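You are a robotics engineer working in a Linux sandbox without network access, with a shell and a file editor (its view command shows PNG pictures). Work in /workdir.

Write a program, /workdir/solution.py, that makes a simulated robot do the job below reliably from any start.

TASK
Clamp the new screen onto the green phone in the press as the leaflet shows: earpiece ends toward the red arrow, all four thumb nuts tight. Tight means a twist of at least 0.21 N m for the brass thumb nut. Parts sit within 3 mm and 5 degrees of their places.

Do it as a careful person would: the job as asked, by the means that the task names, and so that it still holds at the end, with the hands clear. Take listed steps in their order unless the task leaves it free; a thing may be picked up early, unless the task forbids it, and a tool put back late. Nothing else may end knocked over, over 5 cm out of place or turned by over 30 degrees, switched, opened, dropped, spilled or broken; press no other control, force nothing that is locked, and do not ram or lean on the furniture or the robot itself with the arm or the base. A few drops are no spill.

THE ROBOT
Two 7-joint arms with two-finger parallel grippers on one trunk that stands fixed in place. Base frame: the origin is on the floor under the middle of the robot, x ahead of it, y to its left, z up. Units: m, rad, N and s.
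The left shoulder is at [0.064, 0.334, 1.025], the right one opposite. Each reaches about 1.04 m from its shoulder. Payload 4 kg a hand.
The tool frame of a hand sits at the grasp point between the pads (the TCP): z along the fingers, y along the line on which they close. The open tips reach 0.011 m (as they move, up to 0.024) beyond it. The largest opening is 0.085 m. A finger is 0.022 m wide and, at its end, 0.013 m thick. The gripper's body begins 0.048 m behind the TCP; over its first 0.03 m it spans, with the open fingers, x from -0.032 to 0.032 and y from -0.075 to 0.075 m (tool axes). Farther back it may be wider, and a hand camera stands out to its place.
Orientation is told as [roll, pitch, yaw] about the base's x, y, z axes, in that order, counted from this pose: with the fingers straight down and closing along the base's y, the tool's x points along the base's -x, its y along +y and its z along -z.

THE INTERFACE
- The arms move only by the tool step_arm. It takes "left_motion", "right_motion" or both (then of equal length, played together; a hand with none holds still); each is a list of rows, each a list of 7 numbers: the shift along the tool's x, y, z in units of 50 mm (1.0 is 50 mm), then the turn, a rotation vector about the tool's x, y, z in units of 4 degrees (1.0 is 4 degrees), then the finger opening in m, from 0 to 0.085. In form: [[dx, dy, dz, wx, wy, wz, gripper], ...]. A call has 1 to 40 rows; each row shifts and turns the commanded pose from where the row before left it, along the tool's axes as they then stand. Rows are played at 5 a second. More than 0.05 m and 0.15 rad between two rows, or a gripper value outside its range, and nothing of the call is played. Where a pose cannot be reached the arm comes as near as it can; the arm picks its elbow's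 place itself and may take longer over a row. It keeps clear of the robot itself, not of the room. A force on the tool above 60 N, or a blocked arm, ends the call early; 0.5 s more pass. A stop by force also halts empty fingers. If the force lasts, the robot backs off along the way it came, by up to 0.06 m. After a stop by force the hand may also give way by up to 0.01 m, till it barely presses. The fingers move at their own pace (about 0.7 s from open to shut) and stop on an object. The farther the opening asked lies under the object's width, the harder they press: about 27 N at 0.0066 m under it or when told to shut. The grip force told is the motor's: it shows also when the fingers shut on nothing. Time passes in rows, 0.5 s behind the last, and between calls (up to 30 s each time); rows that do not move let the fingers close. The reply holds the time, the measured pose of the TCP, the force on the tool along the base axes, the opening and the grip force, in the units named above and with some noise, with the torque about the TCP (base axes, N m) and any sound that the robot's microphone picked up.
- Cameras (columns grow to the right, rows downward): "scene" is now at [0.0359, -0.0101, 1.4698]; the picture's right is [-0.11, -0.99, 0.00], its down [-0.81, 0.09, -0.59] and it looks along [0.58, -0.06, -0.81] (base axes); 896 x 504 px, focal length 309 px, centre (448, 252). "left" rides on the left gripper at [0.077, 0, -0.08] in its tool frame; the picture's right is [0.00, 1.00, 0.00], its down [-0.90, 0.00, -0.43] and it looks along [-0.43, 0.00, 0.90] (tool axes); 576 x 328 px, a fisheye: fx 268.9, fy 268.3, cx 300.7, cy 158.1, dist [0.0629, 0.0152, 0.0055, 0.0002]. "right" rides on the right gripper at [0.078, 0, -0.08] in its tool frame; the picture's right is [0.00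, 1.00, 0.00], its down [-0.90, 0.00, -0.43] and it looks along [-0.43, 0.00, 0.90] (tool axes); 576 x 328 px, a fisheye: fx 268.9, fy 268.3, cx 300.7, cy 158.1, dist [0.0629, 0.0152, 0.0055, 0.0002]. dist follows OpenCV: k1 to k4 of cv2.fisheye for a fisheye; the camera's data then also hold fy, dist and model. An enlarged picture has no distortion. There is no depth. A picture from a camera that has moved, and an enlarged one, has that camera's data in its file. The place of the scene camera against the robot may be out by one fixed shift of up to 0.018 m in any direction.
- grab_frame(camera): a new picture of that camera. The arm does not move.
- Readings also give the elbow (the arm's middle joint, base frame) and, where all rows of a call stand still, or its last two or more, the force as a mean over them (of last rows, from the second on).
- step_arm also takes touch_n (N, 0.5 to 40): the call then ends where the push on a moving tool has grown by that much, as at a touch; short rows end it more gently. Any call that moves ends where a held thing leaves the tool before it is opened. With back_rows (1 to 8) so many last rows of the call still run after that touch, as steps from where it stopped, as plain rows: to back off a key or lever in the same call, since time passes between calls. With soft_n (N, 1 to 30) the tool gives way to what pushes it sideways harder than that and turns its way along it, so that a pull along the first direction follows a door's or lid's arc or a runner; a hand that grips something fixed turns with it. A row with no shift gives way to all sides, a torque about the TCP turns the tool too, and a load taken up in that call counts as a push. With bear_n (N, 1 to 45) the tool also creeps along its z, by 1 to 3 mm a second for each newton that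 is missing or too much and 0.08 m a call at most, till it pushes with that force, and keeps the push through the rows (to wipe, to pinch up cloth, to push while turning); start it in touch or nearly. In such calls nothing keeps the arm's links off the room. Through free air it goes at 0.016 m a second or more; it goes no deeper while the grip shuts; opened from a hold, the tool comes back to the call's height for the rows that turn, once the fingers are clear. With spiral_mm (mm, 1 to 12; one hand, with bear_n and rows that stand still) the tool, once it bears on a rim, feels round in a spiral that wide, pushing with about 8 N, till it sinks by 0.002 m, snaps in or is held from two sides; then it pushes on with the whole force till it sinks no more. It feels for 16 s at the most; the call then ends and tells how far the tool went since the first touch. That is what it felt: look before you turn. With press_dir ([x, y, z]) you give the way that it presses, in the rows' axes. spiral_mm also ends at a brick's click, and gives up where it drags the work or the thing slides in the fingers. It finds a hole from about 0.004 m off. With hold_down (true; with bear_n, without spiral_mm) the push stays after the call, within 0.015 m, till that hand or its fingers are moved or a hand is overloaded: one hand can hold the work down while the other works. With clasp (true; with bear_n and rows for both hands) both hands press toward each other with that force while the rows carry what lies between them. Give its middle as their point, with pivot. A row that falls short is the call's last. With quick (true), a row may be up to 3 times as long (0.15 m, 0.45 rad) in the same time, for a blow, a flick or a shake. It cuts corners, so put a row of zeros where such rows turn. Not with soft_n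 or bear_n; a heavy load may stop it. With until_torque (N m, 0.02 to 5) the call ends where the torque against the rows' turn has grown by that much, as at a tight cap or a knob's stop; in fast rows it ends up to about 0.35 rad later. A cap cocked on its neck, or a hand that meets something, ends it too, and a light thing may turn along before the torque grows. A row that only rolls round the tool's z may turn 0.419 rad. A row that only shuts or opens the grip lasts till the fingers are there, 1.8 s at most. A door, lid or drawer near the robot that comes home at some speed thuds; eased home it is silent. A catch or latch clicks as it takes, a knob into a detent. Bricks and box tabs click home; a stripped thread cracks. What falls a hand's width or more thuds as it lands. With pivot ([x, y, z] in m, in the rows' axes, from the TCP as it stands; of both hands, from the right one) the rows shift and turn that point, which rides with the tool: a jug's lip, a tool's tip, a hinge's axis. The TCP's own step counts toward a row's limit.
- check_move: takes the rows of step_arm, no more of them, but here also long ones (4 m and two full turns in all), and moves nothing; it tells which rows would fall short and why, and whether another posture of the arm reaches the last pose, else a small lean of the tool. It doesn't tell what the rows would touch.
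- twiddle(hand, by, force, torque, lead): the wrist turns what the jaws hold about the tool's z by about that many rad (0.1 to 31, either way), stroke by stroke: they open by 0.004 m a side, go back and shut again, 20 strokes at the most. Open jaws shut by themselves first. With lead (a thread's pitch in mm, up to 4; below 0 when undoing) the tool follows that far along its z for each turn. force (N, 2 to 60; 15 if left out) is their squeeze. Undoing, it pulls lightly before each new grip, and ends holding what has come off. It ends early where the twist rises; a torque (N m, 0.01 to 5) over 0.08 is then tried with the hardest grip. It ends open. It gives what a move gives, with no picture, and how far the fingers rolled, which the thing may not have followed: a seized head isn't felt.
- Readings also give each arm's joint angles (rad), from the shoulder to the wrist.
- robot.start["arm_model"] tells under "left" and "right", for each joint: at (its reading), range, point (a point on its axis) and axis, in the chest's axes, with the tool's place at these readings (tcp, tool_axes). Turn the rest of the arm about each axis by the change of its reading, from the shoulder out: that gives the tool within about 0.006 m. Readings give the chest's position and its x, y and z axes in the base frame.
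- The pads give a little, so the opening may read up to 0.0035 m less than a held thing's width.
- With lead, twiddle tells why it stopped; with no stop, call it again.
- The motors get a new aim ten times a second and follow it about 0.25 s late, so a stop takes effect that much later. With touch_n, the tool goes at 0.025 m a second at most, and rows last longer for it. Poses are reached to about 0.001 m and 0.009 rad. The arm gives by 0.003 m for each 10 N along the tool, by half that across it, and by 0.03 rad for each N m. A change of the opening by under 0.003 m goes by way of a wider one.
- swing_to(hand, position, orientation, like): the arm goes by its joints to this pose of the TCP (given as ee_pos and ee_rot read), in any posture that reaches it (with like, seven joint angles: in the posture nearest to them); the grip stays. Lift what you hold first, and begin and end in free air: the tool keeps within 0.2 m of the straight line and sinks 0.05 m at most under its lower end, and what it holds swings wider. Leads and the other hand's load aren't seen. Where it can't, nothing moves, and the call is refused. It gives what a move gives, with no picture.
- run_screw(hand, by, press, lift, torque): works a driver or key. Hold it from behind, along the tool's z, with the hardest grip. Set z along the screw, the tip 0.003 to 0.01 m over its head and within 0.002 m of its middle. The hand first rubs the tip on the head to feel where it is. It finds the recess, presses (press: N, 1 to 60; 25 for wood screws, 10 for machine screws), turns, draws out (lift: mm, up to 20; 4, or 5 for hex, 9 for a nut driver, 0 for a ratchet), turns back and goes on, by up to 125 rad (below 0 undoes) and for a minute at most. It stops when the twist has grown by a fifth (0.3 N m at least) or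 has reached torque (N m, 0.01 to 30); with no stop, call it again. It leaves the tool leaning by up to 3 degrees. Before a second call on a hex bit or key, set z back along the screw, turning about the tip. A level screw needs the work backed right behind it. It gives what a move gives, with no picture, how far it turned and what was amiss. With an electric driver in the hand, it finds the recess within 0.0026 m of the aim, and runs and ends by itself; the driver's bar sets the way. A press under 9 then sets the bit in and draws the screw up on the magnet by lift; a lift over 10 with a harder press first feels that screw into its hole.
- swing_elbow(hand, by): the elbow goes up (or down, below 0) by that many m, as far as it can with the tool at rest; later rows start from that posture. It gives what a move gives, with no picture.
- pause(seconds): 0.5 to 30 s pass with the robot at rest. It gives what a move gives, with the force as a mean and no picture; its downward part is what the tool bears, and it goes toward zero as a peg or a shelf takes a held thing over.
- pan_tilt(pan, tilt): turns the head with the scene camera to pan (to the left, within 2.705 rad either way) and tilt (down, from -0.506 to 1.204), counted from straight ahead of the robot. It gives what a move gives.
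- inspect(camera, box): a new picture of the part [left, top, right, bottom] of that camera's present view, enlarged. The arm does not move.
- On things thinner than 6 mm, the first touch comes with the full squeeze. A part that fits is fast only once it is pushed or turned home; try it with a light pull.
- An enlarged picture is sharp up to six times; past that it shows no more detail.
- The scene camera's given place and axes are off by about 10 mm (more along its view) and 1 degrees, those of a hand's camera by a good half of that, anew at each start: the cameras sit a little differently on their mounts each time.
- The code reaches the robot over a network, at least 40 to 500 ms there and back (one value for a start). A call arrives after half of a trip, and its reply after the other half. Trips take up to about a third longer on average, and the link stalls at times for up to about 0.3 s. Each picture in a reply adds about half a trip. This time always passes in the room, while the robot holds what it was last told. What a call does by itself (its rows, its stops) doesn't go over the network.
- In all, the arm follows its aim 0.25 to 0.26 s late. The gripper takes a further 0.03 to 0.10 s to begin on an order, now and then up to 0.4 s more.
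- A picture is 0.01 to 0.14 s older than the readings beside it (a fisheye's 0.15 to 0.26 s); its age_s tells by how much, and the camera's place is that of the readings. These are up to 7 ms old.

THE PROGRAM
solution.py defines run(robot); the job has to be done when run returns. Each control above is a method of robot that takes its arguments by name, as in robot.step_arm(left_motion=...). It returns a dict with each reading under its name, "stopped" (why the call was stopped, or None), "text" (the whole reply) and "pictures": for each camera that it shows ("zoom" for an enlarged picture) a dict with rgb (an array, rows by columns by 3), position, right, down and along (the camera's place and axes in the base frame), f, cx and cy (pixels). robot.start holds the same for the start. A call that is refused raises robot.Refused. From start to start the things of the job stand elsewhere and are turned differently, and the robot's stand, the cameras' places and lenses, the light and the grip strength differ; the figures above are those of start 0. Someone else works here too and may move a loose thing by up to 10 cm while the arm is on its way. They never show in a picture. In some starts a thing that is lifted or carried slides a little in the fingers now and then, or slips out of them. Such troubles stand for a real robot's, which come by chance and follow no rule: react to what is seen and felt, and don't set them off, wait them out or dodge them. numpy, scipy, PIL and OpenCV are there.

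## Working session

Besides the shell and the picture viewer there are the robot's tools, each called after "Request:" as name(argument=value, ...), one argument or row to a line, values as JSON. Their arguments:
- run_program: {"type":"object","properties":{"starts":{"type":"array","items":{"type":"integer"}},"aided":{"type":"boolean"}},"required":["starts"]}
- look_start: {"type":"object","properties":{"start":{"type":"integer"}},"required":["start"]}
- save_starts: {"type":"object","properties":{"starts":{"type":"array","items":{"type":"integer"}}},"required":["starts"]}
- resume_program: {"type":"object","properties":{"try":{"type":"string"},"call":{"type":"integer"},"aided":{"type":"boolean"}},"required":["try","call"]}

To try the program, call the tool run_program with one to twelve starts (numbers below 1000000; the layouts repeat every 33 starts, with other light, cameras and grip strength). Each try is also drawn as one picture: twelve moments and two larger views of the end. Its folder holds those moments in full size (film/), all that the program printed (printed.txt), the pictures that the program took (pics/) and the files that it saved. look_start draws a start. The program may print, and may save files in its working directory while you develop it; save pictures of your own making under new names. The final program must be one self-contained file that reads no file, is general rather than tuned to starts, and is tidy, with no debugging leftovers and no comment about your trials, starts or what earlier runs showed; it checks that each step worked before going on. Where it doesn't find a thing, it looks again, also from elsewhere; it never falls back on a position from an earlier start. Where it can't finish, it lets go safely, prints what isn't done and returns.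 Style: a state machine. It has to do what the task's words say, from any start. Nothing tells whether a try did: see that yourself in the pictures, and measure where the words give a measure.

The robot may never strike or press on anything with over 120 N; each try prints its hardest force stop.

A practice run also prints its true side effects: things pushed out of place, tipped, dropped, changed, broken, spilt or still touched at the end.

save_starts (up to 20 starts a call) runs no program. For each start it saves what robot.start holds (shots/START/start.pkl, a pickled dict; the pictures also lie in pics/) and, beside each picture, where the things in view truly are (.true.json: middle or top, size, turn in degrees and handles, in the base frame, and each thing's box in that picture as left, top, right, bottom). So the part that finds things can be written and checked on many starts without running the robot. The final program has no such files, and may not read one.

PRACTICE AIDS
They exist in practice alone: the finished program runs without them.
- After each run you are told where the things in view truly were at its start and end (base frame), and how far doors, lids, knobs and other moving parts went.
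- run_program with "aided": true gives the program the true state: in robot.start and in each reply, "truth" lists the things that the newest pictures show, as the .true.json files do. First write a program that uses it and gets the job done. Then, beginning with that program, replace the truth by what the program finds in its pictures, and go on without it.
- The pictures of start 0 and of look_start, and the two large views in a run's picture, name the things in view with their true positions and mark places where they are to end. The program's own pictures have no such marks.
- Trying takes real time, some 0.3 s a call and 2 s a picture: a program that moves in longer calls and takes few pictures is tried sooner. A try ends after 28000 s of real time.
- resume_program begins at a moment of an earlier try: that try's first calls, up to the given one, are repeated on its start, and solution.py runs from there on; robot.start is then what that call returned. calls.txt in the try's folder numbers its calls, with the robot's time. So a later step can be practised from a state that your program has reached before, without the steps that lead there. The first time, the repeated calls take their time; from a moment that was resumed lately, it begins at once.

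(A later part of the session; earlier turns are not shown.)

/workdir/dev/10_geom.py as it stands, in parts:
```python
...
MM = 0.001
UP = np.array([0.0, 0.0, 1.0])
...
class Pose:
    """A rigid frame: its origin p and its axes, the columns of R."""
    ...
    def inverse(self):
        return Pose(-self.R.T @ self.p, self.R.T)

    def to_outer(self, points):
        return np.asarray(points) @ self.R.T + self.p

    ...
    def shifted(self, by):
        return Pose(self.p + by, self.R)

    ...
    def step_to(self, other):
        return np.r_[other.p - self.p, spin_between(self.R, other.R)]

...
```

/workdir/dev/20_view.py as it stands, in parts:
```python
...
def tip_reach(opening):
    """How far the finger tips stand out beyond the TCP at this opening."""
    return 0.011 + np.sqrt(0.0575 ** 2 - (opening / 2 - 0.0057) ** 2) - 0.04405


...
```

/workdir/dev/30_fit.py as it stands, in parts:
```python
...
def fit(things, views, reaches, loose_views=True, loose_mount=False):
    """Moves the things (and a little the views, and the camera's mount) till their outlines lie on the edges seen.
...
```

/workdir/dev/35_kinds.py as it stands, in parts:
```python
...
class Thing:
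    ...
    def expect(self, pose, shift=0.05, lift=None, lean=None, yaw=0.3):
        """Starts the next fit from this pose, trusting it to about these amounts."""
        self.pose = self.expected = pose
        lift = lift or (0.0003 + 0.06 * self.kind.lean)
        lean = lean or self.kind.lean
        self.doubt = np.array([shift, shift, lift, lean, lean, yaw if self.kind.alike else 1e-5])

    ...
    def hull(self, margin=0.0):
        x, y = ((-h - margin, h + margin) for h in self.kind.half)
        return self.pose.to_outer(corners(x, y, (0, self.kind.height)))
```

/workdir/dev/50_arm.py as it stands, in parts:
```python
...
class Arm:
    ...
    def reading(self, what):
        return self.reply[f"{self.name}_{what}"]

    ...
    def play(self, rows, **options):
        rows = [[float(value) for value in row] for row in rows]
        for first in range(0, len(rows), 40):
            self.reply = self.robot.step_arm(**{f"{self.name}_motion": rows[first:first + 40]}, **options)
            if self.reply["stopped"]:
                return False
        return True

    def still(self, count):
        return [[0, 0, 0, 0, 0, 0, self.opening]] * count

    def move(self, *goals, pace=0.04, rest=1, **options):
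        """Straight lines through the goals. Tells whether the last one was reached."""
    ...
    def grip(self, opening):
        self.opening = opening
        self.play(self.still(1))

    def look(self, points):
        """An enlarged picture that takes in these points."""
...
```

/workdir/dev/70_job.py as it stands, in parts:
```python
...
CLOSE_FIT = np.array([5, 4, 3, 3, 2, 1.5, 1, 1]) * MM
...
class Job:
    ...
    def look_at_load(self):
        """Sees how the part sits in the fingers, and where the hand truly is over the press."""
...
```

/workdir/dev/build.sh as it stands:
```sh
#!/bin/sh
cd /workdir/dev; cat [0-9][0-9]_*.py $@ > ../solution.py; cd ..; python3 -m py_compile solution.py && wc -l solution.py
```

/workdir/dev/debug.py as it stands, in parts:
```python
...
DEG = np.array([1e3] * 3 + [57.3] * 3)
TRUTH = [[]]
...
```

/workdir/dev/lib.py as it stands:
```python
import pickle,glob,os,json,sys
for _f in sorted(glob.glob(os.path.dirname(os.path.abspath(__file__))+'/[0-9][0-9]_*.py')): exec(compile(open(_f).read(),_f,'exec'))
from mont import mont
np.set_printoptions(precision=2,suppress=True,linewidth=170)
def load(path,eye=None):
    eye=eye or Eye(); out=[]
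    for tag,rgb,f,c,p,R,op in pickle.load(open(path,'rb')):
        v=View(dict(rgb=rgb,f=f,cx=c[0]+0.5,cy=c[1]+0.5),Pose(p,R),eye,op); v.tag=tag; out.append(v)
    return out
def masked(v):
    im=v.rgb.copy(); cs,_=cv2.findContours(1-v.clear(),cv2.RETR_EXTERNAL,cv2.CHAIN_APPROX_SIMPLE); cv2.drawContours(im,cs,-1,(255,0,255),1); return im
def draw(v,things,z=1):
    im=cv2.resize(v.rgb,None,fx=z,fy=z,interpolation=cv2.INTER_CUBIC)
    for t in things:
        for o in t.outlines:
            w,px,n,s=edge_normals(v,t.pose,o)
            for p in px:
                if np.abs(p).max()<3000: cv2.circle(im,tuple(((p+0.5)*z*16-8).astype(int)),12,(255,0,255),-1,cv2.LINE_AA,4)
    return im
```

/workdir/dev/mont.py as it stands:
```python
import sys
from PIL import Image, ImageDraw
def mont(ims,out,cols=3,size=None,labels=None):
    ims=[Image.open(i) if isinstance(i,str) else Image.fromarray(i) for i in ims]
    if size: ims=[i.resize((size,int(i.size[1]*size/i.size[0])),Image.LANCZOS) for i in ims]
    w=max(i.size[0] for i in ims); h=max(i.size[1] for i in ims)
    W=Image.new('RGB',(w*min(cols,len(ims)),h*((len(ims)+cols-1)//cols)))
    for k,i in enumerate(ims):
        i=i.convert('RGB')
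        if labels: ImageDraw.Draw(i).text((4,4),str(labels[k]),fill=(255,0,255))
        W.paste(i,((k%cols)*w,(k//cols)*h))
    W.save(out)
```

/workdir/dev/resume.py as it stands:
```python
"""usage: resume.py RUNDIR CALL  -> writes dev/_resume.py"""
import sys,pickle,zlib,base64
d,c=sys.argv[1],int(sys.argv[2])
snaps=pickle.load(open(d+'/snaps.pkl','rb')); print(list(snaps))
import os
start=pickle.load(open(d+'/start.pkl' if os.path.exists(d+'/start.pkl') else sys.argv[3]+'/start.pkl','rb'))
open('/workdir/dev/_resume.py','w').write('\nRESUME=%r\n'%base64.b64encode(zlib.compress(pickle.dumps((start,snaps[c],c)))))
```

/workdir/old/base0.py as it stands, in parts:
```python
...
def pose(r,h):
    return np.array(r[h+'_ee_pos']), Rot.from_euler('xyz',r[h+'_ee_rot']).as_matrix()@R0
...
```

Request:
resume_program(
  try="009_start14",
  call=119,
  aided=true,
)

```text
start 14: the program ran to its end; ended at 335 s after 28 calls; force stops 0; side effects: none; picture: runs/010_start14/film.png
truly, at the start (base frame, m): orange rubber pad middle [0.445, 0.04, 0.753], turned -82.0 degrees; screenless green phone middle [0.361, -0.099, 0.752], turned -62.0 degrees; white-edged new screen middle [0.596, -0.051, 0.753], turned 178.0 degrees; orange rubber pad middle [0.604, 0.086, 0.753], turned 117.0 degrees; clear press plate middle [0.506, -0.336, 0.757], turned 0.0 degrees; brass thumb nut middle [0.624, -0.213, 0.747], turned 136.0 degrees; brass thumb nut middle [0.349, -0.449, 0.747], turned -141.0 degrees; brass thumb nut middle [0.65, -0.154, 0.747], turned -12.0 degrees; brass thumb nut middle [0.385, -0.362, 0.747], turned 135.0 degrees; leaflet middle [0.814, -0.256, 0.873], turned -91.0 degrees; travel charger middle [0.519, 0.244, 0.748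], turned -96.0 degrees; earphones middle [0.615, 0.245, 0.748], turned -87.0 degrees
truly, at the end (base frame, m): orange rubber pad middle [0.48, -0.165, 0.754], turned -90.0 degrees; screenless green phone middle [0.48, -0.166, 0.761], turned -90.0 degrees; white-edged new screen middle [0.48, -0.165, 0.765], turned -90.0 degrees; orange rubber pad middle [0.48, -0.165, 0.769], turned 90.0 degrees; clear press plate middle [0.48, -0.165, 0.789], turned -90.0 degrees; brass thumb nut middle [0.624, -0.213, 0.747], turned 136.0 degrees; brass thumb nut middle [0.349, -0.449, 0.747], turned -141.0 degrees; brass thumb nut middle [0.536, -0.117, 0.793], turned -16.0 degrees; brass thumb nut middle [0.385, -0.362, 0.747], turned 135.0 degrees; leaflet middle [0.814, -0.256, 0.873], turned -91.0 degrees; mailer right front ear middle [0.361, 0.43, 0.741], turned to -0.0 degrees (shut 90.0, open 0.0); mailer right inner wall middle [0.445, 0.358, 0.741], turned to 0.0 degrees (shut 90.0, open 0.0); mailer right wall top middle [0.445, 0.39, 0.741], turned to 0.0 degrees (shut 90.0, open 0.0); flip phone middle [0.4, 0.245, 0.748], turned -86.0 degrees; mailer right outer wall middle [0.445, 0.422, 0.741], turned to -0.0 degrees (shut 90.0, open 0.0); travel charger middle [0.519, 0.244, 0.748], turned -96.0 degrees
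truly, parts that move: mailer right front ear turns from 90 (shut) to 0 (open) degrees: -0 at the start, -0 to -0 on the way, -0 at the end; mailer right inner wall turns from 90 (shut) to 0 (open) degrees: 0 at the start, 0 to 0 on the way, 0 at the end; mailer right wall top turns from 90 (shut) to 0 (open) degrees: 0 at the start, 0 to 0 on the way, 0 at the end; mailer right outer wall turns from 90 (shut) to 0 (open) degrees: -0 at the start, -0 to -0 on the way, -0 at the end; mailer front wall turns from 90 (shut) to 0 (open) degrees: 0 at the start, 0 to 0 on the way, 0 at the end; mailer right back ear turns from 90 (shut) to 0 (open) degrees: 0 at the start, 0 to 0 on the way, 0 at the end
t_load m1.00/0.73 off [ 0.48 -0.06  3.33 -0.17 -0.05  0.04] slip [ 0.33  0.15  0.05  0.07  0.53 -0.03]
[138 286s] put_down short -0.2
after put_down time_s: 286.0 / right_ee_pos: [0.5363, -0.1173, 0.8147] / right_ee_rot: [0.006, 0.015, -2.617] / right_ft_force: [-0.2, -0.2, 0.6] / right_wrist_torque: [0.01, -0.02, 0.01] / right_gripper_width: 0.0269 / right_finger_force: 31.0 / stopped in row 4 (right hand): the force on the tool changed by as much as was asked; the commanded pose now lies on the row's line, as far along as the tool got
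{'name': 'brass thumb nut', 'centre': [0.535, -0.117, 0.798], 'size': [0.028, 0.028, 0.015], 'yaw': 164.0, 'tilt': 0, 'foot_top_z': [0.79, 0.805]}
bear time_s: 288.1 / right_ee_pos: [0.5352, -0.1178, 0.8122] / right_ee_rot: [0.006, 0.015, -2.617] / right_ft_force: [-0.9, -0.7, 6.1] / right_mean force: [-0.75, -0.16, 3.94] / right_wrist_torque: [-0.04, 0.08, -0.02] / right_gripper_width: 0.0269 / right_finger_force: 31.2
{'name': 'brass thumb nut', 'centre': [0.536, -0.117, 0.795], 'size': [0.028, 0.028, 0.015], 'yaw': 164.0, 'tilt': 0, 'foot_top_z': [0.787, 0.802]}
twiddle time_s: 297.6 / right_ee_pos: [0.5345, -0.1174, 0.8082] / right_ee_rot: [-0.005, -0.012, 0.529] / right_ft_force: [0.1, 0.5, 0.1] / right_mean force: [-0.12, -0.12, 0.75] / right_wrist_torque: [-0.01, 0.02, -0.01] / right_gripper_width: 0.0415 / right_finger_force: 0.1 / fingers rolled: 3.142 / strokes: 2
{'name': 'brass thumb nut', 'centre': [0.536, -0.117, 0.794], 'size': [0.028, 0.028, 0.015], 'yaw': -15.0, 'tilt': 0, 'foot_top_z': [0.787, 0.802]}
twiddle time_s: 316.2 / right_ee_pos: [0.5369, -0.1167, 0.8086] / right_ee_rot: [-0.01, -0.009, 0.525] / right_ft_force: [-0.2, 0.1, -0.4] / right_mean force: [0.05, 0.0, 0.18] / right_wrist_torque: [-0.02, -0.03, -0.01] / right_gripper_width: 0.0415 / right_finger_force: 0.1 / fingers rolled: 3.142 / strokes: 2
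{'name': 'brass thumb nut', 'centre': [0.536, -0.117, 0.794], 'size': [0.028, 0.028, 0.015], 'yaw': 164.0, 'tilt': 0, 'foot_top_z': [0.786, 0.801]}
twiddle time_s: 334.8 / right_ee_pos: [0.5345, -0.1183, 0.8087] / right_ee_rot: [-0.012, -0.01, 0.514] / right_ft_force: [-0.6, -0.4, -0.4] / right_mean force: [0.21, -0.2, 0.24] / right_wrist_torque: [0.01, 0.01, -0.01] / right_gripper_width: 0.0415 / right_finger_force: 0.1 / fingers rolled: 3.142 / strokes: 2
{'name': 'brass thumb nut', 'centre': [0.536, -0.117, 0.793], 'size': [0.028, 0.028, 0.015], 'yaw': -16.0, 'tilt': 0, 'foot_top_z': [0.785, 0.8]}
```

```bash
cd /workdir; head -14 runs/010_start14/printed.txt; tail -14 runs/010_start14/calls.txt; cd dev; python3 - <<'E'
from lib import *
vs=load('../runs/010_start14/views.pkl')
mont([v.rgb for v in vs[1:]],'/tmp/a.png',cols=4,size=400,labels=[v.tag for v in vs[1:]])
E
```

```text
[119 0s] choose nut r c0.2 y30 p0 r0.0 x0 z3.4 o40 goal [ 536.37 -117.31  788.32]
[122 257s] approach m0.93 [ 650.11 -153.7   747.94] tilt 0.6 | true [ 650. -154.  747.] tilt 0 yaw -12.0 r c0.2 y30 p0 r0.0 x0 z3.4 o40 goal [ 536.37 -117.31  788.32]
[126 265s] take width 26.9 force 26
[130 277s] look_at_load m1.00/0.62 off [ 0.4  -0.17 19.61 -0.27  0.45  0.  ] slip [ 0.41  0.21 -0.03 -0.09  0.57  0.02]
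[132 279s] look_at_load m1.00/0.68 off [-0.64  0.66  3.53  0.39  0.43 -0.02] slip [0.39 0.16 0.07 0.07 0.73 0.01]
[134 281s] look_at_load m1.00/0.69 off [ 0.58 -0.    3.43  0.21 -0.16  0.01] slip [ 0.36  0.19  0.02 -0.03  0.54 -0.03]
[136 283s] look_at_load m1.00/0.73 off [ 0.48 -0.06  3.33 -0.17 -0.05  0.04] slip [ 0.33  0.15  0.05  0.07  0.53 -0.03]
[138 286s] put_down short -0.2
after put_down time_s: 286.0 / right_ee_pos: [0.5363, -0.1173, 0.8147] / right_ee_rot: [0.006, 0.015, -2.617] / right_ft_force: [-0.2, -0.2, 0.6] / right_wrist_torque: [0.01, -0.02, 0.01] / right_gripper_width: 0.0269 / right_finger_force: 31.0 / stopped in row 4 (right hand): the force on the tool changed by as much as was asked; the commanded pose now lies on the row's line, as far along as the tool got
{'name': 'brass thumb nut', 'centre': [0.535, -0.117, 0.798], 'size': [0.028, 0.028, 0.015], 'yaw': 164.0, 'tilt': 0, 'foot_top_z': [0.79, 0.805]}
bear time_s: 288.1 / right_ee_pos: [0.5352, -0.1178, 0.8122] / right_ee_rot: [0.006, 0.015, -2.617] / right_ft_force: [-0.9, -0.7, 6.1] / right_mean force: [-0.75, -0.16, 3.94] / right_wrist_torque: [-0.04, 0.08, -0.02] / right_gripper_width: 0.0269 / right_finger_force: 31.2
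{'name': 'brass thumb nut', 'centre': [0.536, -0.117, 0.795], 'size': [0.028, 0.028, 0.015], 'yaw': 164.0, 'tilt': 0, 'foot_top_z': [0.787, 0.802]}
twiddle time_s: 297.6 / right_ee_pos: [0.5345, -0.1174, 0.8082] / right_ee_rot: [-0.005, -0.012, 0.529] / right_ft_force: [0.1, 0.5, 0.1] / right_mean force: [-0.12, -0.12, 0.75] / right_wrist_torque: [-0.01, 0.02, -0.01] / right_gripper_width: 0.0415 / right_finger_force: 0.1 / fingers rolled: 3.142 / strokes: 2
{'name': 'brass thumb nut', 'centre': [0.536, -0.117, 0.794], 'size': [0.028, 0.028, 0.015], 'yaw': -15.0, 'tilt': 0, 'foot_top_z': [0.787, 0.802]}
134 281.2 s inspect
135 282.8 s step_arm
136 283.0 s inspect
137 284.5 s step_arm
138 286.0 s step_arm
139 286.1 s inspect
140 288.1 s step_arm
141 288.3 s inspect
142 297.6 s twiddle
143 297.8 s inspect
144 316.2 s twiddle
145 316.4 s inspect
146 334.8 s twiddle
147 335.1 s inspect
```

View /tmp/a.png

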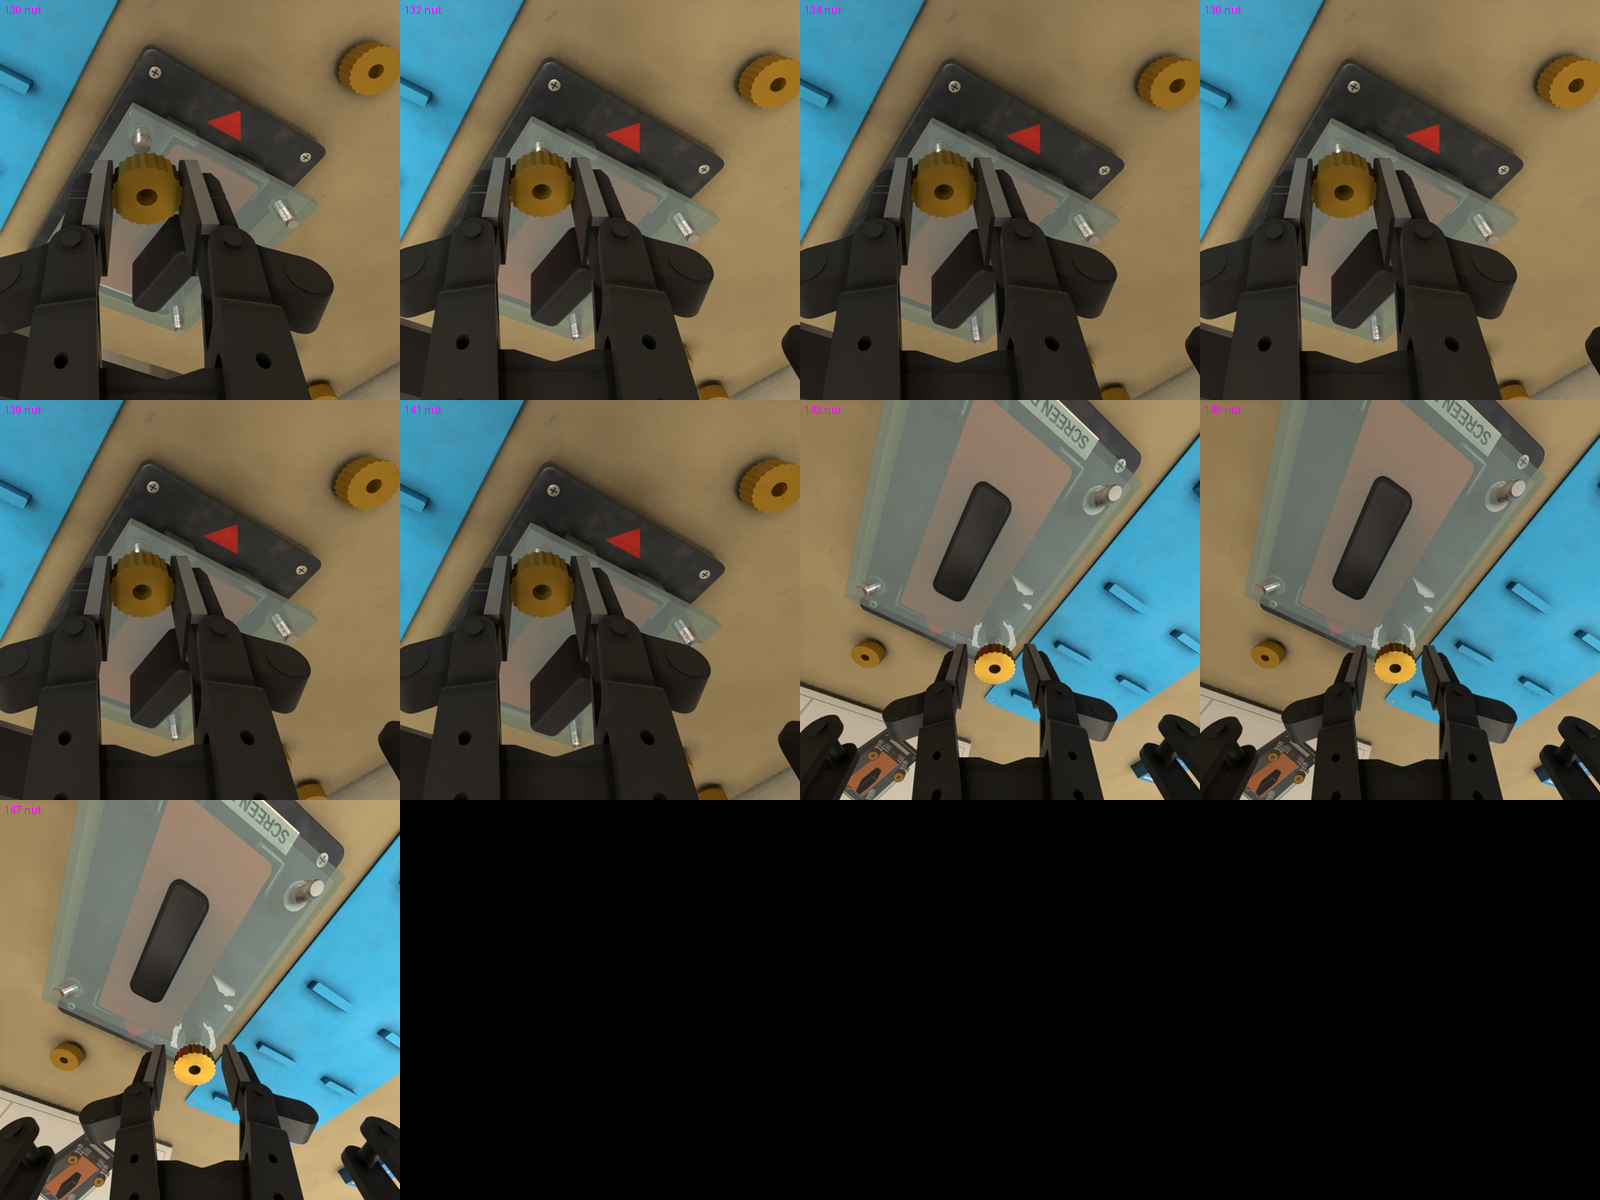

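```bash
cd /workdir; cat > solution.py <<'E'
import numpy as np
def short(r):
    return ' / '.join(l for l in r['text'].splitlines() if not l.startswith(('left_','chest','head')) and 'elbow' not in l).replace('right_','')
def truth(robot):
    r=robot.inspect(camera='right',box=[200,60,420,300])
    th=r['truth']; th=th['things'] if isinstance(th,dict) else th
    print([ (t['name'][:9],t['centre'],t['yaw'],t['tilt']) for t in th if abs(t['centre'][0]-0.5)<0.05 and abs(t['centre'][1]+0.14)<0.05])
def run(robot):
    print(short(robot.start))
    for k in range(3):
        r=robot.twiddle(hand='right', by=31, lead=1.25, torque=0.3); print(short(r)); truth(robot)
E
```

```text
(no output)
```

Request:
resume_program(
  try="010_start14",
  call=140,
  aided=true,
)

```text
start 14: the program ran to its end; ended at 464 s after 6 calls; force stops 0; side effects: none; picture: runs/011_start14/film.png
truly, at the start (base frame, m): orange rubber pad middle [0.445, 0.04, 0.753], turned -82.0 degrees; screenless green phone middle [0.361, -0.099, 0.752], turned -62.0 degrees; white-edged new screen middle [0.596, -0.051, 0.753], turned 178.0 degrees; orange rubber pad middle [0.604, 0.086, 0.753], turned 117.0 degrees; clear press plate middle [0.506, -0.336, 0.757], turned 0.0 degrees; brass thumb nut middle [0.624, -0.213, 0.747], turned 136.0 degrees; brass thumb nut middle [0.349, -0.449, 0.747], turned -141.0 degrees; brass thumb nut middle [0.65, -0.154, 0.747], turned -12.0 degrees; brass thumb nut middle [0.385, -0.362, 0.747], turned 135.0 degrees; leaflet middle [0.814, -0.256, 0.873], turned -91.0 degrees; travel charger middle [0.519, 0.244, 0.748], turned -96.0 degrees; earphones middle [0.615, 0.245, 0.748], turned -87.0 degrees
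truly, at the end (base frame, m): orange rubber pad middle [0.48, -0.165, 0.754], turned -90.0 degrees; screenless green phone middle [0.48, -0.166, 0.761], turned -90.0 degrees; orange rubber pad middle [0.48, -0.165, 0.769], turned 90.0 degrees; clear press plate middle [0.48, -0.165, 0.789], turned -90.0 degrees; brass thumb nut middle [0.624, -0.213, 0.747], turned 136.0 degrees; brass thumb nut middle [0.349, -0.449, 0.747], turned -141.0 degrees; brass thumb nut middle [0.536, -0.117, 0.787], turned 142.0 degrees; brass thumb nut middle [0.385, -0.362, 0.747], turned 135.0 degrees; leaflet middle [0.814, -0.256, 0.873], turned -91.0 degrees; mailer right front ear middle [0.361, 0.43, 0.741], turned to -0.0 degrees (shut 90.0, open 0.0); mailer right inner wall middle [0.445, 0.358, 0.741], turned to 0.0 degrees (shut 90.0, open 0.0); mailer right wall top middle [0.445, 0.39, 0.741], turned to 0.0 degrees (shut 90.0, open 0.0); flip phone middle [0.4, 0.245, 0.748], turned -86.0 degrees; mailer right outer wall middle [0.445, 0.422, 0.741], turned to -0.0 degrees (shut 90.0, open 0.0); travel charger middle [0.519, 0.244, 0.748], turned -96.0 degrees; earphones middle [0.615, 0.245, 0.748], turned -87.0 degrees
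truly, parts that move: mailer right front ear turns from 90 (shut) to 0 (open) degrees: -0 at the start, -0 to -0 on the way, -0 at the end; mailer right inner wall turns from 90 (shut) to 0 (open) degrees: 0 at the start, 0 to 0 on the way, 0 at the end; mailer right wall top turns from 90 (shut) to 0 (open) degrees: 0 at the start, 0 to 0 on the way, 0 at the end; mailer right outer wall turns from 90 (shut) to 0 (open) degrees: -0 at the start, -0 to -0 on the way, -0 at the end; mailer front wall turns from 90 (shut) to 0 (open) degrees: 0 at the start, 0 to 0 on the way, 0 at the end
time_s: 288.1 / ee_pos: [0.5369, -0.1168, 0.8129] / ee_rot: [0.004, 0.017, -2.619] / ft_force: [-1.7, -1.1, 4.4] / mean force: [-2.2, -0.45, 4.91] / wrist_torque: [-0.03, 0.05, -0.04] / gripper_width: 0.0272 / finger_force: 31.3 / joint angles: [0.408, 0.74, -0.017, 1.571, 0.019, 0.812, 0.086] / right joints allow a turn about the tool's z of: [4.014, -3.665]
time_s: 352.0 / ee_pos: [0.5352, -0.1167, 0.8103] / ee_rot: [0.008, -0.018, 0.007] / ft_force: [-0.1, 0.6, 0.1] / mean force: [-0.01, 0.0, -0.34] / wrist_torque: [0.01, 0.03, 0.0] / gripper_width: 0.0414 / finger_force: 0.1 / joint angles: [0.895, 0.873, 0.829, 1.599, -0.745, 0.99, -2.96] / fingers rolled: 16.232 / strokes: 6
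[('orange ru', [0.48, -0.165, 0.754], -90.0, 0), ('screenles', [0.48, -0.166, 0.761], -90.0, 0), ('orange ru', [0.48, -0.165, 0.769], 90.0, 0), ('clear pre', [0.48, -0.165, 0.789], -90.0, 0), ('brass thu', [0.536, -0.117, 0.792], -45.0, 0)]
time_s: 423.8 / ee_pos: [0.5353, -0.1163, 0.8063] / ee_rot: [-0.013, -0.022, 0.01] / ft_force: [0.1, -0.7, 0.0] / mean force: [0.33, 0.16, 0.05] / wrist_torque: [0.04, 0.0, 0.01] / gripper_width: 0.0414 / finger_force: 0.1 / joint angles: [0.909, 0.885, 0.838, 1.595, -0.738, 0.984, -2.974] / fingers rolled: 15.708 / strokes: 6
[('orange ru', [0.48, -0.165, 0.754], -90.0, 0), ('screenles', [0.48, -0.166, 0.761], -90.0, 0), ('orange ru', [0.48, -0.165, 0.769], 90.0, 0), ('clear pre', [0.48, -0.165, 0.789], -90.0, 0), ('brass thu', [0.536, -0.117, 0.788], 135.0, 0)]
time_s: 463.3 / ee_pos: [0.5352, -0.1164, 0.8049] / ee_rot: [-0.012, -0.008, 1.189] / ft_force: [0.4, -0.7, -0.9] / mean force: [0.26, 0.0, 0.15] / wrist_torque: [-0.01, 0.02, -0.04] / gripper_width: 0.0414 / finger_force: 0.1 / joint angles: [0.742, 0.805, 0.539, 1.587, -0.497, 0.876, -1.974] / fingers rolled: 5.62 / strokes: 4 / stopped: the twist at the wrist rose to the torque asked for
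[('orange ru', [0.48, -0.165, 0.754], -90.0, 0), ('screenles', [0.48, -0.166, 0.761], -90.0, 0), ('orange ru', [0.48, -0.165, 0.769], 90.0, 0), ('clear pre', [0.48, -0.165, 0.789], -90.0, 0), ('brass thu', [0.536, -0.117, 0.787], 142.0, 0)]
```

```bash
cd /workdir; tail -7 runs/011_start14/calls.txt; cat > solution.py <<'E'
import numpy as np
def short(r):
    return ' / '.join(l for l in r['text'].splitlines() if not l.startswith(('left_','chest','head')) and 'elbow' not in l and 'joint' not in l).replace('right_','')
def truth(robot):
    r=robot.inspect(camera='right',box=[200,60,420,300])
    th=r['truth']; th=th['things'] if isinstance(th,dict) else th
    return [ (t['centre'],t['yaw'],t['tilt']) for t in th if abs(t['centre'][0]-0.5)<0.05 and abs(t['centre'][1]+0.14)<0.05 and ('nut' in t['name'] or 'plate' in t['name'])]
def run(robot):
    r=robot.step_arm(right_motion=[[0,0,0,0,0,0,0.0]]*6); print(short(r))
    for k in range(24):
        r=robot.step_arm(right_motion=[[0,0,0,0,0,1.0,0.0]]+[[0,0,0,0,0,0,0.0]]*4)
        print(k, r['right_ee_rot'][2], r['right_wrist_torque'][2], r['right_ft_force'], r['stopped'], [l for l in r['text'].splitlines() if 'sound' in l.lower() or 'crack' in l], truth(robot) if k%3==2 else '')
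E
```

```text
140 288.1 s step_arm
141 352.0 s twiddle
142 352.2 s inspect
143 423.8 s twiddle
144 424.0 s inspect
145 463.3 s twiddle
146 463.5 s inspect
```

Request:
resume_program(
  try="011_start14",
  call=145,
  aided=true,
)

```text
start 14: the program ran to its end; ended at 510 s after 33 calls; force stops 0; side effects: pr nut is still touched; picture: runs/012_start14/film.png
truly, at the start (base frame, m): orange rubber pad middle [0.445, 0.04, 0.753], turned -82.0 degrees; screenless green phone middle [0.361, -0.099, 0.752], turned -62.0 degrees; white-edged new screen middle [0.596, -0.051, 0.753], turned 178.0 degrees; orange rubber pad middle [0.604, 0.086, 0.753], turned 117.0 degrees; clear press plate middle [0.506, -0.336, 0.757], turned 0.0 degrees; brass thumb nut middle [0.624, -0.213, 0.747], turned 136.0 degrees; brass thumb nut middle [0.349, -0.449, 0.747], turned -141.0 degrees; brass thumb nut middle [0.65, -0.154, 0.747], turned -12.0 degrees; brass thumb nut middle [0.385, -0.362, 0.747], turned 135.0 degrees; leaflet middle [0.814, -0.256, 0.873], turned -91.0 degrees; travel charger middle [0.519, 0.244, 0.748], turned -96.0 degrees; earphones middle [0.615, 0.245, 0.748], turned -87.0 degrees
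truly, at the end (base frame, m): orange rubber pad middle [0.48, -0.165, 0.754], turned -90.0 degrees; screenless green phone middle [0.48, -0.166, 0.761], turned -90.0 degrees; orange rubber pad middle [0.48, -0.165, 0.769], turned 90.0 degrees; clear press plate middle [0.48, -0.165, 0.789], turned -90.0 degrees; brass thumb nut middle [0.624, -0.213, 0.747], turned 136.0 degrees; brass thumb nut middle [0.349, -0.449, 0.747], turned -141.0 degrees; brass thumb nut middle [0.536, -0.117, 0.787], turned 138.0 degrees; brass thumb nut middle [0.385, -0.362, 0.747], turned 135.0 degrees; leaflet middle [0.814, -0.256, 0.873], turned -91.0 degrees; mailer right front ear middle [0.361, 0.43, 0.741], turned to -0.0 degrees (shut 90.0, open 0.0); mailer right inner wall middle [0.445, 0.358, 0.741], turned to 0.0 degrees (shut 90.0, open 0.0); mailer right wall top middle [0.445, 0.39, 0.741], turned to 0.0 degrees (shut 90.0, open 0.0); flip phone middle [0.4, 0.245, 0.748], turned -86.0 degrees; mailer right outer wall middle [0.445, 0.422, 0.741], turned to -0.0 degrees (shut 90.0, open 0.0); travel charger middle [0.519, 0.244, 0.748], turned -96.0 degrees; earphones middle [0.615, 0.245, 0.748], turned -87.0 degrees
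truly, parts that move: mailer right front ear turns from 90 (shut) to 0 (open) degrees: -0 at the start, -0 to -0 on the way, -0 at the end; mailer right inner wall turns from 90 (shut) to 0 (open) degrees: 0 at the start, 0 to 0 on the way, 0 at the end; mailer right wall top turns from 90 (shut) to 0 (open) degrees: 0 at the start, 0 to 0 on the way, 0 at the end; mailer right outer wall turns from 90 (shut) to 0 (open) degrees: -0 at the start, -0 to -0 on the way, -0 at the end
time_s: 466.0 / ee_pos: [0.5372, -0.1162, 0.804] / ee_rot: [-0.011, -0.019, 1.202] / ft_force: [0.0, 1.1, 0.6] / mean force: [0.19, 0.28, 0.28] / wrist_torque: [0.02, 0.28, 0.08] / gripper_width: 0.0273 / finger_force: 32.2
0 1.131 0.31 [-0.1, -0.6, -0.3] None [] 
1 1.065 0.14 [2.2, 0.2, 0.5] None [] 
2 0.993 0.15 [0.9, 0.7, 0.0] None [] [([0.48, -0.165, 0.789], -90.0, 0), ([0.536, -0.117, 0.787], 141.0, 0)]
3 0.92 0.04 [0.4, -0.3, -0.7] None [] 
4 0.857 0.24 [0.9, 1.1, 1.0] None [] 
5 0.78 0.0 [3.5, 0.3, -0.2] None [] [([0.48, -0.165, 0.789], -90.0, 0), ([0.536, -0.117, 0.787], 141.0, 0)]
6 0.708 -0.1 [0.2, 0.2, -0.6] None [] 
7 0.647 0.0 [2.5, -0.4, -1.8] None [] 
8 0.579 0.34 [0.4, -0.5, -1.9] None [] [([0.48, -0.165, 0.789], -90.0, 0), ([0.536, -0.117, 0.787], 141.0, 0)]
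9 0.506 0.2 [1.2, -0.5, -1.9] None [] 
10 0.441 0.3 [2.6, -0.9, -2.0] None [] 
11 0.368 0.13 [-1.5, -2.2, -0.7] None [] [([0.48, -0.165, 0.789], -90.0, 0), ([0.536, -0.117, 0.787], 139.0, 0)]
12 0.294 0.0 [-0.1, -3.0, -2.7] None [] 
13 0.219 0.08 [2.9, -2.4, -3.3] None [] 
14 0.152 0.12 [0.9, -2.6, -2.7] None [] [([0.48, -0.165, 0.789], -90.0, 0), ([0.536, -0.117, 0.787], 139.0, 0)]
15 0.087 0.06 [1.8, -2.9, -2.4] None [] 
16 0.018 0.24 [0.5, -4.0, -0.3] None [] 
17 -0.051 0.26 [-1.0, -3.8, 0.2] None [] [([0.48, -0.165, 0.789], -90.0, 0), ([0.536, -0.117, 0.787], 139.0, 0)]
18 -0.116 0.1 [0.2, -3.3, 0.0] None [] 
19 -0.193 0.18 [2.0, -0.6, 0.2] None [] 
20 -0.266 0.08 [-2.8, -1.8, 0.1] None [] [([0.48, -0.165, 0.789], -90.0, 0), ([0.536, -0.117, 0.787], 138.0, 0)]
21 -0.331 -0.13 [-3.7, -2.7, -0.6] None [] 
22 -0.406 0.02 [-4.6, -2.3, 0.2] None [] 
23 -0.449 0.02 [-4.8, -3.1, -0.5] None [] [([0.48, -0.165, 0.789], -90.0, 0), ([0.536, -0.117, 0.787], 138.0, 0)]
```

```bash
cd /workdir; cat > solution.py <<'E'
import numpy as np
def short(r):
    return ' / '.join(l for l in r['text'].splitlines() if not l.startswith(('left_','chest','head','right_f','right_grip','right_mean')) and 'elbow' not in l and 'joint' not in l).replace('right_','')
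def truth(robot):
    r=robot.inspect(camera='right',box=[200,60,420,300])
    th=r['truth']; th=th['things'] if isinstance(th,dict) else th
    return [ (t['centre'][2],t['yaw'],t['tilt']) for t in th if abs(t['centre'][0]-0.5)<0.05 and abs(t['centre'][1]+0.14)<0.05 and ('nut' in t['name'] or 'plate' in t['name'])]
def run(robot):
    r=robot.twiddle(hand='right', by=8, lead=1.25); print(short(r), truth(robot))
    for tq in (0.1,0.15,0.2,0.25,0.3,0.3,0.4,0.5,0.7,1.0):
        r=robot.twiddle(hand='right', by=1.5, lead=1.25, torque=tq); print(tq, short(r), truth(robot))
E
```

```text
(no output)
```

Request:
resume_program(
  try="011_start14",
  call=144,
  aided=true,
)

```text
start 14: the program ran to its end; ended at 612 s after 22 calls; force stops 0; side effects: none; picture: runs/013_start14/film.png
truly, at the start (base frame, m): orange rubber pad middle [0.445, 0.04, 0.753], turned -82.0 degrees; screenless green phone middle [0.361, -0.099, 0.752], turned -62.0 degrees; white-edged new screen middle [0.596, -0.051, 0.753], turned 178.0 degrees; orange rubber pad middle [0.604, 0.086, 0.753], turned 117.0 degrees; clear press plate middle [0.506, -0.336, 0.757], turned 0.0 degrees; brass thumb nut middle [0.624, -0.213, 0.747], turned 136.0 degrees; brass thumb nut middle [0.349, -0.449, 0.747], turned -141.0 degrees; brass thumb nut middle [0.65, -0.154, 0.747], turned -12.0 degrees; brass thumb nut middle [0.385, -0.362, 0.747], turned 135.0 degrees; leaflet middle [0.814, -0.256, 0.873], turned -91.0 degrees; travel charger middle [0.519, 0.244, 0.748], turned -96.0 degrees; earphones middle [0.615, 0.245, 0.748], turned -87.0 degrees
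truly, at the end (base frame, m): orange rubber pad middle [0.48, -0.165, 0.754], turned -90.0 degrees; screenless green phone middle [0.48, -0.166, 0.761], turned -90.0 degrees; orange rubber pad middle [0.48, -0.165, 0.769], turned 90.0 degrees; clear press plate middle [0.48, -0.165, 0.789], turned -90.0 degrees; brass thumb nut middle [0.624, -0.213, 0.747], turned 136.0 degrees; brass thumb nut middle [0.349, -0.449, 0.747], turned -141.0 degrees; brass thumb nut middle [0.536, -0.117, 0.787], turned 138.0 degrees; brass thumb nut middle [0.385, -0.362, 0.747], turned 135.0 degrees; leaflet middle [0.814, -0.256, 0.873], turned -91.0 degrees; mailer right front ear middle [0.361, 0.43, 0.741], turned to -0.0 degrees (shut 90.0, open 0.0); mailer right inner wall middle [0.445, 0.358, 0.741], turned to 0.0 degrees (shut 90.0, open 0.0); mailer right wall top middle [0.445, 0.39, 0.741], turned to 0.0 degrees (shut 90.0, open 0.0); flip phone middle [0.4, 0.245, 0.748], turned -86.0 degrees; mailer right outer wall middle [0.445, 0.422, 0.741], turned to -0.0 degrees (shut 90.0, open 0.0); travel charger middle [0.519, 0.244, 0.748], turned -96.0 degrees; earphones middle [0.615, 0.245, 0.748], turned -87.0 degrees
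truly, parts that move: mailer right front ear turns from 90 (shut) to 0 (open) degrees: -0 at the start, -0 to -0 on the way, -0 at the end; mailer right inner wall turns from 90 (shut) to 0 (open) degrees: 0 at the start, 0 to 0 on the way, 0 at the end; mailer right wall top turns from 90 (shut) to 0 (open) degrees: 0 at the start, 0 to 0 on the way, 0 at the end; mailer right outer wall turns from 90 (shut) to 0 (open) degrees: -0 at the start, -0 to -0 on the way, -0 at the end
, 0.01] / fingers rolled: 6.231 / strokes: 6 / stopped: it turns too hard, or the strokes slip, at about 0.54 N m [(0.789, -90.0, 0), (0.787, 140.0, 0)]
0.1 time_s: 492.0 / ee_pos: [0.5353, -0.117, 0.8038] / ee_rot: [-0.003, 0.017, 2.548] / wrist_torque: [0.0, 0.03, 0.01] / fingers rolled: 0.0 / strokes: 2 / stopped: the twist at the wrist rose to the torque asked for [(0.789, -90.0, 0), (0.787, 140.0, 0)]
0.15 time_s: 503.2 / ee_pos: [0.5356, -0.1172, 0.804] / ee_rot: [0.0, 0.016, 2.54] / wrist_torque: [-0.02, -0.04, 0.03] / fingers rolled: 0.017 / strokes: 2 / stopped: the twist at the wrist rose to the torque asked for [(0.789, -90.0, 0), (0.787, 140.0, 0)]
0.2 time_s: 515.9 / ee_pos: [0.536, -0.1173, 0.8035] / ee_rot: [0.0, 0.014, 2.174] / wrist_torque: [-0.03, -0.01, 0.0] / fingers rolled: 0.367 / strokes: 2 / stopped: the twist at the wrist rose to the torque asked for [(0.789, -90.0, 0), (0.787, 140.0, 0)]
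0.25 time_s: 528.1 / ee_pos: [0.5364, -0.1177, 0.8036] / ee_rot: [0.0, 0.016, 2.154] / wrist_torque: [0.0, -0.03, 0.03] / fingers rolled: 0.017 / strokes: 2 / stopped: the twist at the wrist rose to the torque asked for [(0.789, -90.0, 0), (0.787, 140.0, 0)]
0.3 time_s: 540.0 / ee_pos: [0.5367, -0.1174, 0.8045] / ee_rot: [0.0, 0.016, 2.133] / wrist_torque: [0.01, -0.03, -0.03] / fingers rolled: 0.017 / strokes: 2 / stopped: the twist at the wrist rose to the torque asked for [(0.789, -90.0, 0), (0.787, 140.0, 0)]
0.3 time_s: 551.6 / ee_pos: [0.5367, -0.1174, 0.8044] / ee_rot: [0.001, 0.017, 2.097] / wrist_torque: [0.0, -0.01, -0.02] / fingers rolled: 0.017 / strokes: 2 / stopped: the twist at the wrist rose to the torque asked for [(0.789, -90.0, 0), (0.787, 140.0, 0)]
0.4 time_s: 560.6 / ee_pos: [0.5356, -0.1178, 0.8055] / ee_rot: [-0.02, -0.001, 0.595] / wrist_torque: [-0.01, 0.01, 0.01] / fingers rolled: 1.501 / strokes: 2 [(0.789, -90.0, 0), (0.787, 139.0, 0)]
0.5 time_s: 575.9 / ee_pos: [0.5354, -0.1182, 0.8054] / ee_rot: [-0.01, -0.011, 0.147] / wrist_torque: [0.01, 0.0, 0.0] / fingers rolled: 1.501 / strokes: 2 [(0.789, -90.0, 0), (0.787, 139.0, 0)]
0.7 time_s: 597.7 / ee_pos: [0.5368, -0.1169, 0.8034] / ee_rot: [-0.006, 0.004, 0.731] / wrist_torque: [0.0, -0.05, 0.02] / fingers rolled: 1.501 / strokes: 2 [(0.789, -90.0, 0), (0.787, 138.0, 0)]
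1.0 time_s: 612.0 / ee_pos: [0.5364, -0.1172, 0.8035] / ee_rot: [-0.002, 0.001, 0.277] / wrist_torque: [-0.01, 0.01, -0.01] / fingers rolled: 1.501 / strokes: 2 [(0.789, -90.0, 0), (0.787, 138.0, 0)]
```

```bash
cd /workdir; head -1 runs/013_start14/printed.txt; cat > solution.py <<'E'
import numpy as np
np.set_printoptions(precision=2,suppress=True,linewidth=200)
def truth(robot):
    r=robot.inspect(camera='right',box=[280,160,340,220])
    th=r['truth']; th=th['things'] if isinstance(th,dict) else th
    return [ t['yaw'] for t in th if abs(t['centre'][0]-0.5)<0.05 and abs(t['centre'][1]+0.14)<0.05 and ('nut' in t['name'])]
def run(robot):
    r=robot.twiddle(hand='right', by=5.6, lead=1.25); print(r['right_ee_rot'], r['stopped'], truth(robot))
    r=robot.step_arm(right_motion=[[0,0,0,0,0,-6,0.04]]*4)
    g=0.0
    r=robot.step_arm(right_motion=[[0,0,0,0,0,0,g]]*6)
    for k in range(22):
        rs=[robot.step_arm(right_motion=[[0,0,0,0,0,0.5,g]])]
        rs+=[robot.pause(seconds=0.5) for _ in range(4)]
        print(k, '%.1f'%np.degrees(np.mean([r['right_ee_rot'][2] for r in rs])), np.array([r['right_wrist_torque'][2] for r in rs]), rs[-1]['right_finger_force'], truth(robot))
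E
```

```text
time_s: 480.8 / ee_pos: [0.5351, -0.1174, 0.804] / ee_rot: [-0.007, 0.015, 2.546] / wrist_torque: [-0.01, 0.0, 0.01] / fingers rolled: 6.231 / strokes: 6 / stopped: it turns too hard, or the strokes slip, at about 0.54 N m [(0.789, -90.0, 0), (0.787, 140.0, 0)]
```

Request:
resume_program(
  try="011_start14",
  call=144,
  aided=true,
)

```text
start 14: the program ran to its end; ended at 592 s after 136 calls; force stops 0; side effects: pr nut is still touched; picture: runs/014_start14/film.png
truly, at the start (base frame, m): orange rubber pad middle [0.445, 0.04, 0.753], turned -82.0 degrees; screenless green phone middle [0.361, -0.099, 0.752], turned -62.0 degrees; white-edged new screen middle [0.596, -0.051, 0.753], turned 178.0 degrees; orange rubber pad middle [0.604, 0.086, 0.753], turned 117.0 degrees; clear press plate middle [0.506, -0.336, 0.757], turned 0.0 degrees; brass thumb nut middle [0.624, -0.213, 0.747], turned 136.0 degrees; brass thumb nut middle [0.349, -0.449, 0.747], turned -141.0 degrees; brass thumb nut middle [0.65, -0.154, 0.747], turned -12.0 degrees; brass thumb nut middle [0.385, -0.362, 0.747], turned 135.0 degrees; leaflet middle [0.814, -0.256, 0.873], turned -91.0 degrees; travel charger middle [0.519, 0.244, 0.748], turned -96.0 degrees; earphones middle [0.615, 0.245, 0.748], turned -87.0 degrees
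truly, at the end (base frame, m): orange rubber pad middle [0.48, -0.165, 0.754], turned -90.0 degrees; screenless green phone middle [0.48, -0.166, 0.761], turned -90.0 degrees; orange rubber pad middle [0.48, -0.165, 0.769], turned 90.0 degrees; clear press plate middle [0.48, -0.165, 0.789], turned -90.0 degrees; brass thumb nut middle [0.624, -0.213, 0.747], turned 136.0 degrees; brass thumb nut middle [0.349, -0.449, 0.747], turned -141.0 degrees; brass thumb nut middle [0.536, -0.117, 0.787], turned 141.0 degrees; brass thumb nut middle [0.385, -0.362, 0.747], turned 135.0 degrees; leaflet middle [0.814, -0.256, 0.873], turned -91.0 degrees; mailer right front ear middle [0.361, 0.43, 0.741], turned to -0.0 degrees (shut 90.0, open 0.0); mailer right inner wall middle [0.445, 0.358, 0.741], turned to 0.0 degrees (shut 90.0, open 0.0); mailer right wall top middle [0.445, 0.39, 0.741], turned to 0.0 degrees (shut 90.0, open 0.0); flip phone middle [0.4, 0.245, 0.748], turned -86.0 degrees; mailer right outer wall middle [0.445, 0.422, 0.741], turned to -0.0 degrees (shut 90.0, open 0.0); travel charger middle [0.519, 0.244, 0.748], turned -96.0 degrees; earphones middle [0.615, 0.245, 0.748], turned -87.0 degrees
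truly, parts that move: mailer right front ear turns from 90 (shut) to 0 (open) degrees: -0 at the start, -0 to -0 on the way, -0 at the end; mailer right inner wall turns from 90 (shut) to 0 (open) degrees: 0 at the start, 0 to 0 on the way, 0 at the end; mailer right wall top turns from 90 (shut) to 0 (open) degrees: 0 at the start, 0 to 0 on the way, 0 at the end; mailer right outer wall turns from 90 (shut) to 0 (open) degrees: -0 at the start, -0 to -0 on the way, -0 at the end
[-0.015, -0.017, 0.68] None [174.0]
0 133.1 [ 0.01 -0.01  0.02  0.04  0.03] 32.3 [172.0]
1 131.1 [ 0.03 -0.01  0.01  0.01  0.02] 31.6 [170.0]
2 128.9 [0.06 0.01 0.07 0.03 0.05] 31.3 [168.0]
3 127.2 [ 0.06  0.02  0.02  0.   -0.07] 31.8 [167.0]
4 125.2 [ 0.03 -0.01 -0.02 -0.05 -0.03] 31.3 [165.0]
5 123.0 [ 0.05  0.04  0.03 -0.02 -0.02] 32.0 [164.0]
6 121.0 [-0.01 -0.01 -0.05 -0.03 -0.02] 31.9 [163.0]
7 119.1 [ 0.07  0.03 -0.01  0.01  0.  ] 32.4 [161.0]
8 116.8 [0.06 0.   0.03 0.02 0.01] 32.0 [159.0]
9 115.1 [ 0.11  0.08  0.05  0.07 -0.02] 31.7 [157.0]
10 113.0 [0.07 0.02 0.06 0.   0.07] 31.8 [156.0]
11 111.0 [ 0.15  0.05  0.01  0.03 -0.01] 31.7 [154.0]
12 109.0 [ 0.18  0.04  0.02  0.04 -0.03] 31.8 [153.0]
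13 107.3 [0.14 0.08 0.08 0.04 0.01] 31.4 [152.0]
14 105.2 [0.25 0.07 0.   0.01 0.01] 31.9 [150.0]
15 103.2 [0.28 0.14 0.09 0.02 0.08] 31.8 [149.0]
16 101.2 [ 0.3   0.07  0.17  0.03 -0.03] 31.7 [147.0]
17 99.3 [ 0.36  0.23  0.19 -0.02 -0.06] 32.1 [146.0]
18 97.4 [0.35 0.26 0.04 0.13 0.25] 31.3 [144.0]
19 95.5 [0.44 0.35 0.2  0.   0.26] 32.0 [143.0]
20 93.4 [ 0.45  0.11  0.07 -0.06 -0.05] 32.1 [142.0]
21 91.5 [0.49 0.06 0.23 0.06 0.23] 31.5 [141.0]
```

```bash
cd /workdir/dev; cat > x_scr.py <<'E'
def tr(job, name):
    things = TRUTH[0]['things'] if isinstance(TRUTH[0], dict) else TRUTH[0]
    return [(t['centre'], t['yaw'], t['tilt'], t['foot_top_z']) for t in things if name in t['name']]
def see(job):
    part, press = job.part, job.bench.press
    part.expect(part.pose, shift=0.005)
    view = job.arm.look(np.vstack([part.hull(6 * MM), press.hull()]))
    fit([part], [view], CLOSE_FIT, loose_views=False)
    press.covers = [part]
    fit([part, press], [view], CLOSE_FIT[5:]); press.covers = []
    print('  seen', job.grasp.goal.step_to(part.pose) * DEG, 'm%.2f' % part.match, tr(job, 'new screen'), tr(job,'green phone')[0][:2])
def experiment(job):
    state = job.get_ready
    while state.__name__ != 'put_down': state = state()
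    arm = job.arm
    for k in range(4): job.robot.pause(seconds=0.7); job.look_at_load()
    print('still rows')
    for k in range(4): arm.play(arm.still(2)); job.look_at_load()
    print('up and down')
    for k in range(4): arm.move(arm.aim.shifted(0.004*UP), arm.aim, pace=0.002); job.look_at_load()
    part, goal = job.part, job.grasp.goal
    down = (goal @ job.in_hand.inverse()).shifted([0, 0.002, 0])
    arm.move(down.shifted((arm.aim.p[2] - down.p[2]) * UP), down.shifted(-0.003 * UP), pace=0.003, touch_n=3)
    print('short', (arm.aim.p[2] - down.p[2]) * 1e3)
    job.look_at_load()
    arm.grip(0.063); job.in_hand = None
    hover = job.grasp.hover(goal, job.bench.level)
    arm.move(hover, pace=0.012); see(job)
    for k in range(3):
        arm.grip(0.025)
        top = Pose(part.pose.to_outer([0, 0, 0.0032]) + tip_reach(0.025) * UP, hover.R)
        arm.move(top.shifted(0.006 * UP), top.shifted(-0.003 * UP), pace=0.004, touch_n=2)
        print('touch', (arm.aim.p[2] - top.p[2]) * 1e3)
        arm.move(arm.aim, arm.aim, arm.aim, arm.aim.shifted([0, -0.001, 0]), pace=0.0005, bear_n=4); print(arm.reading('ft_force'), arm.reply['stopped'])
        arm.aim = arm.measured
        arm.move(arm.aim.shifted(0.01*UP), hover, pace=0.012); see(job)
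E
python3 resume.py ../runs/009_start14 67; ./build.sh debug.py _resume.py x_scr.py
```

```text
[27, 47, 67, 82, 102, 119]
1422 solution.py
```

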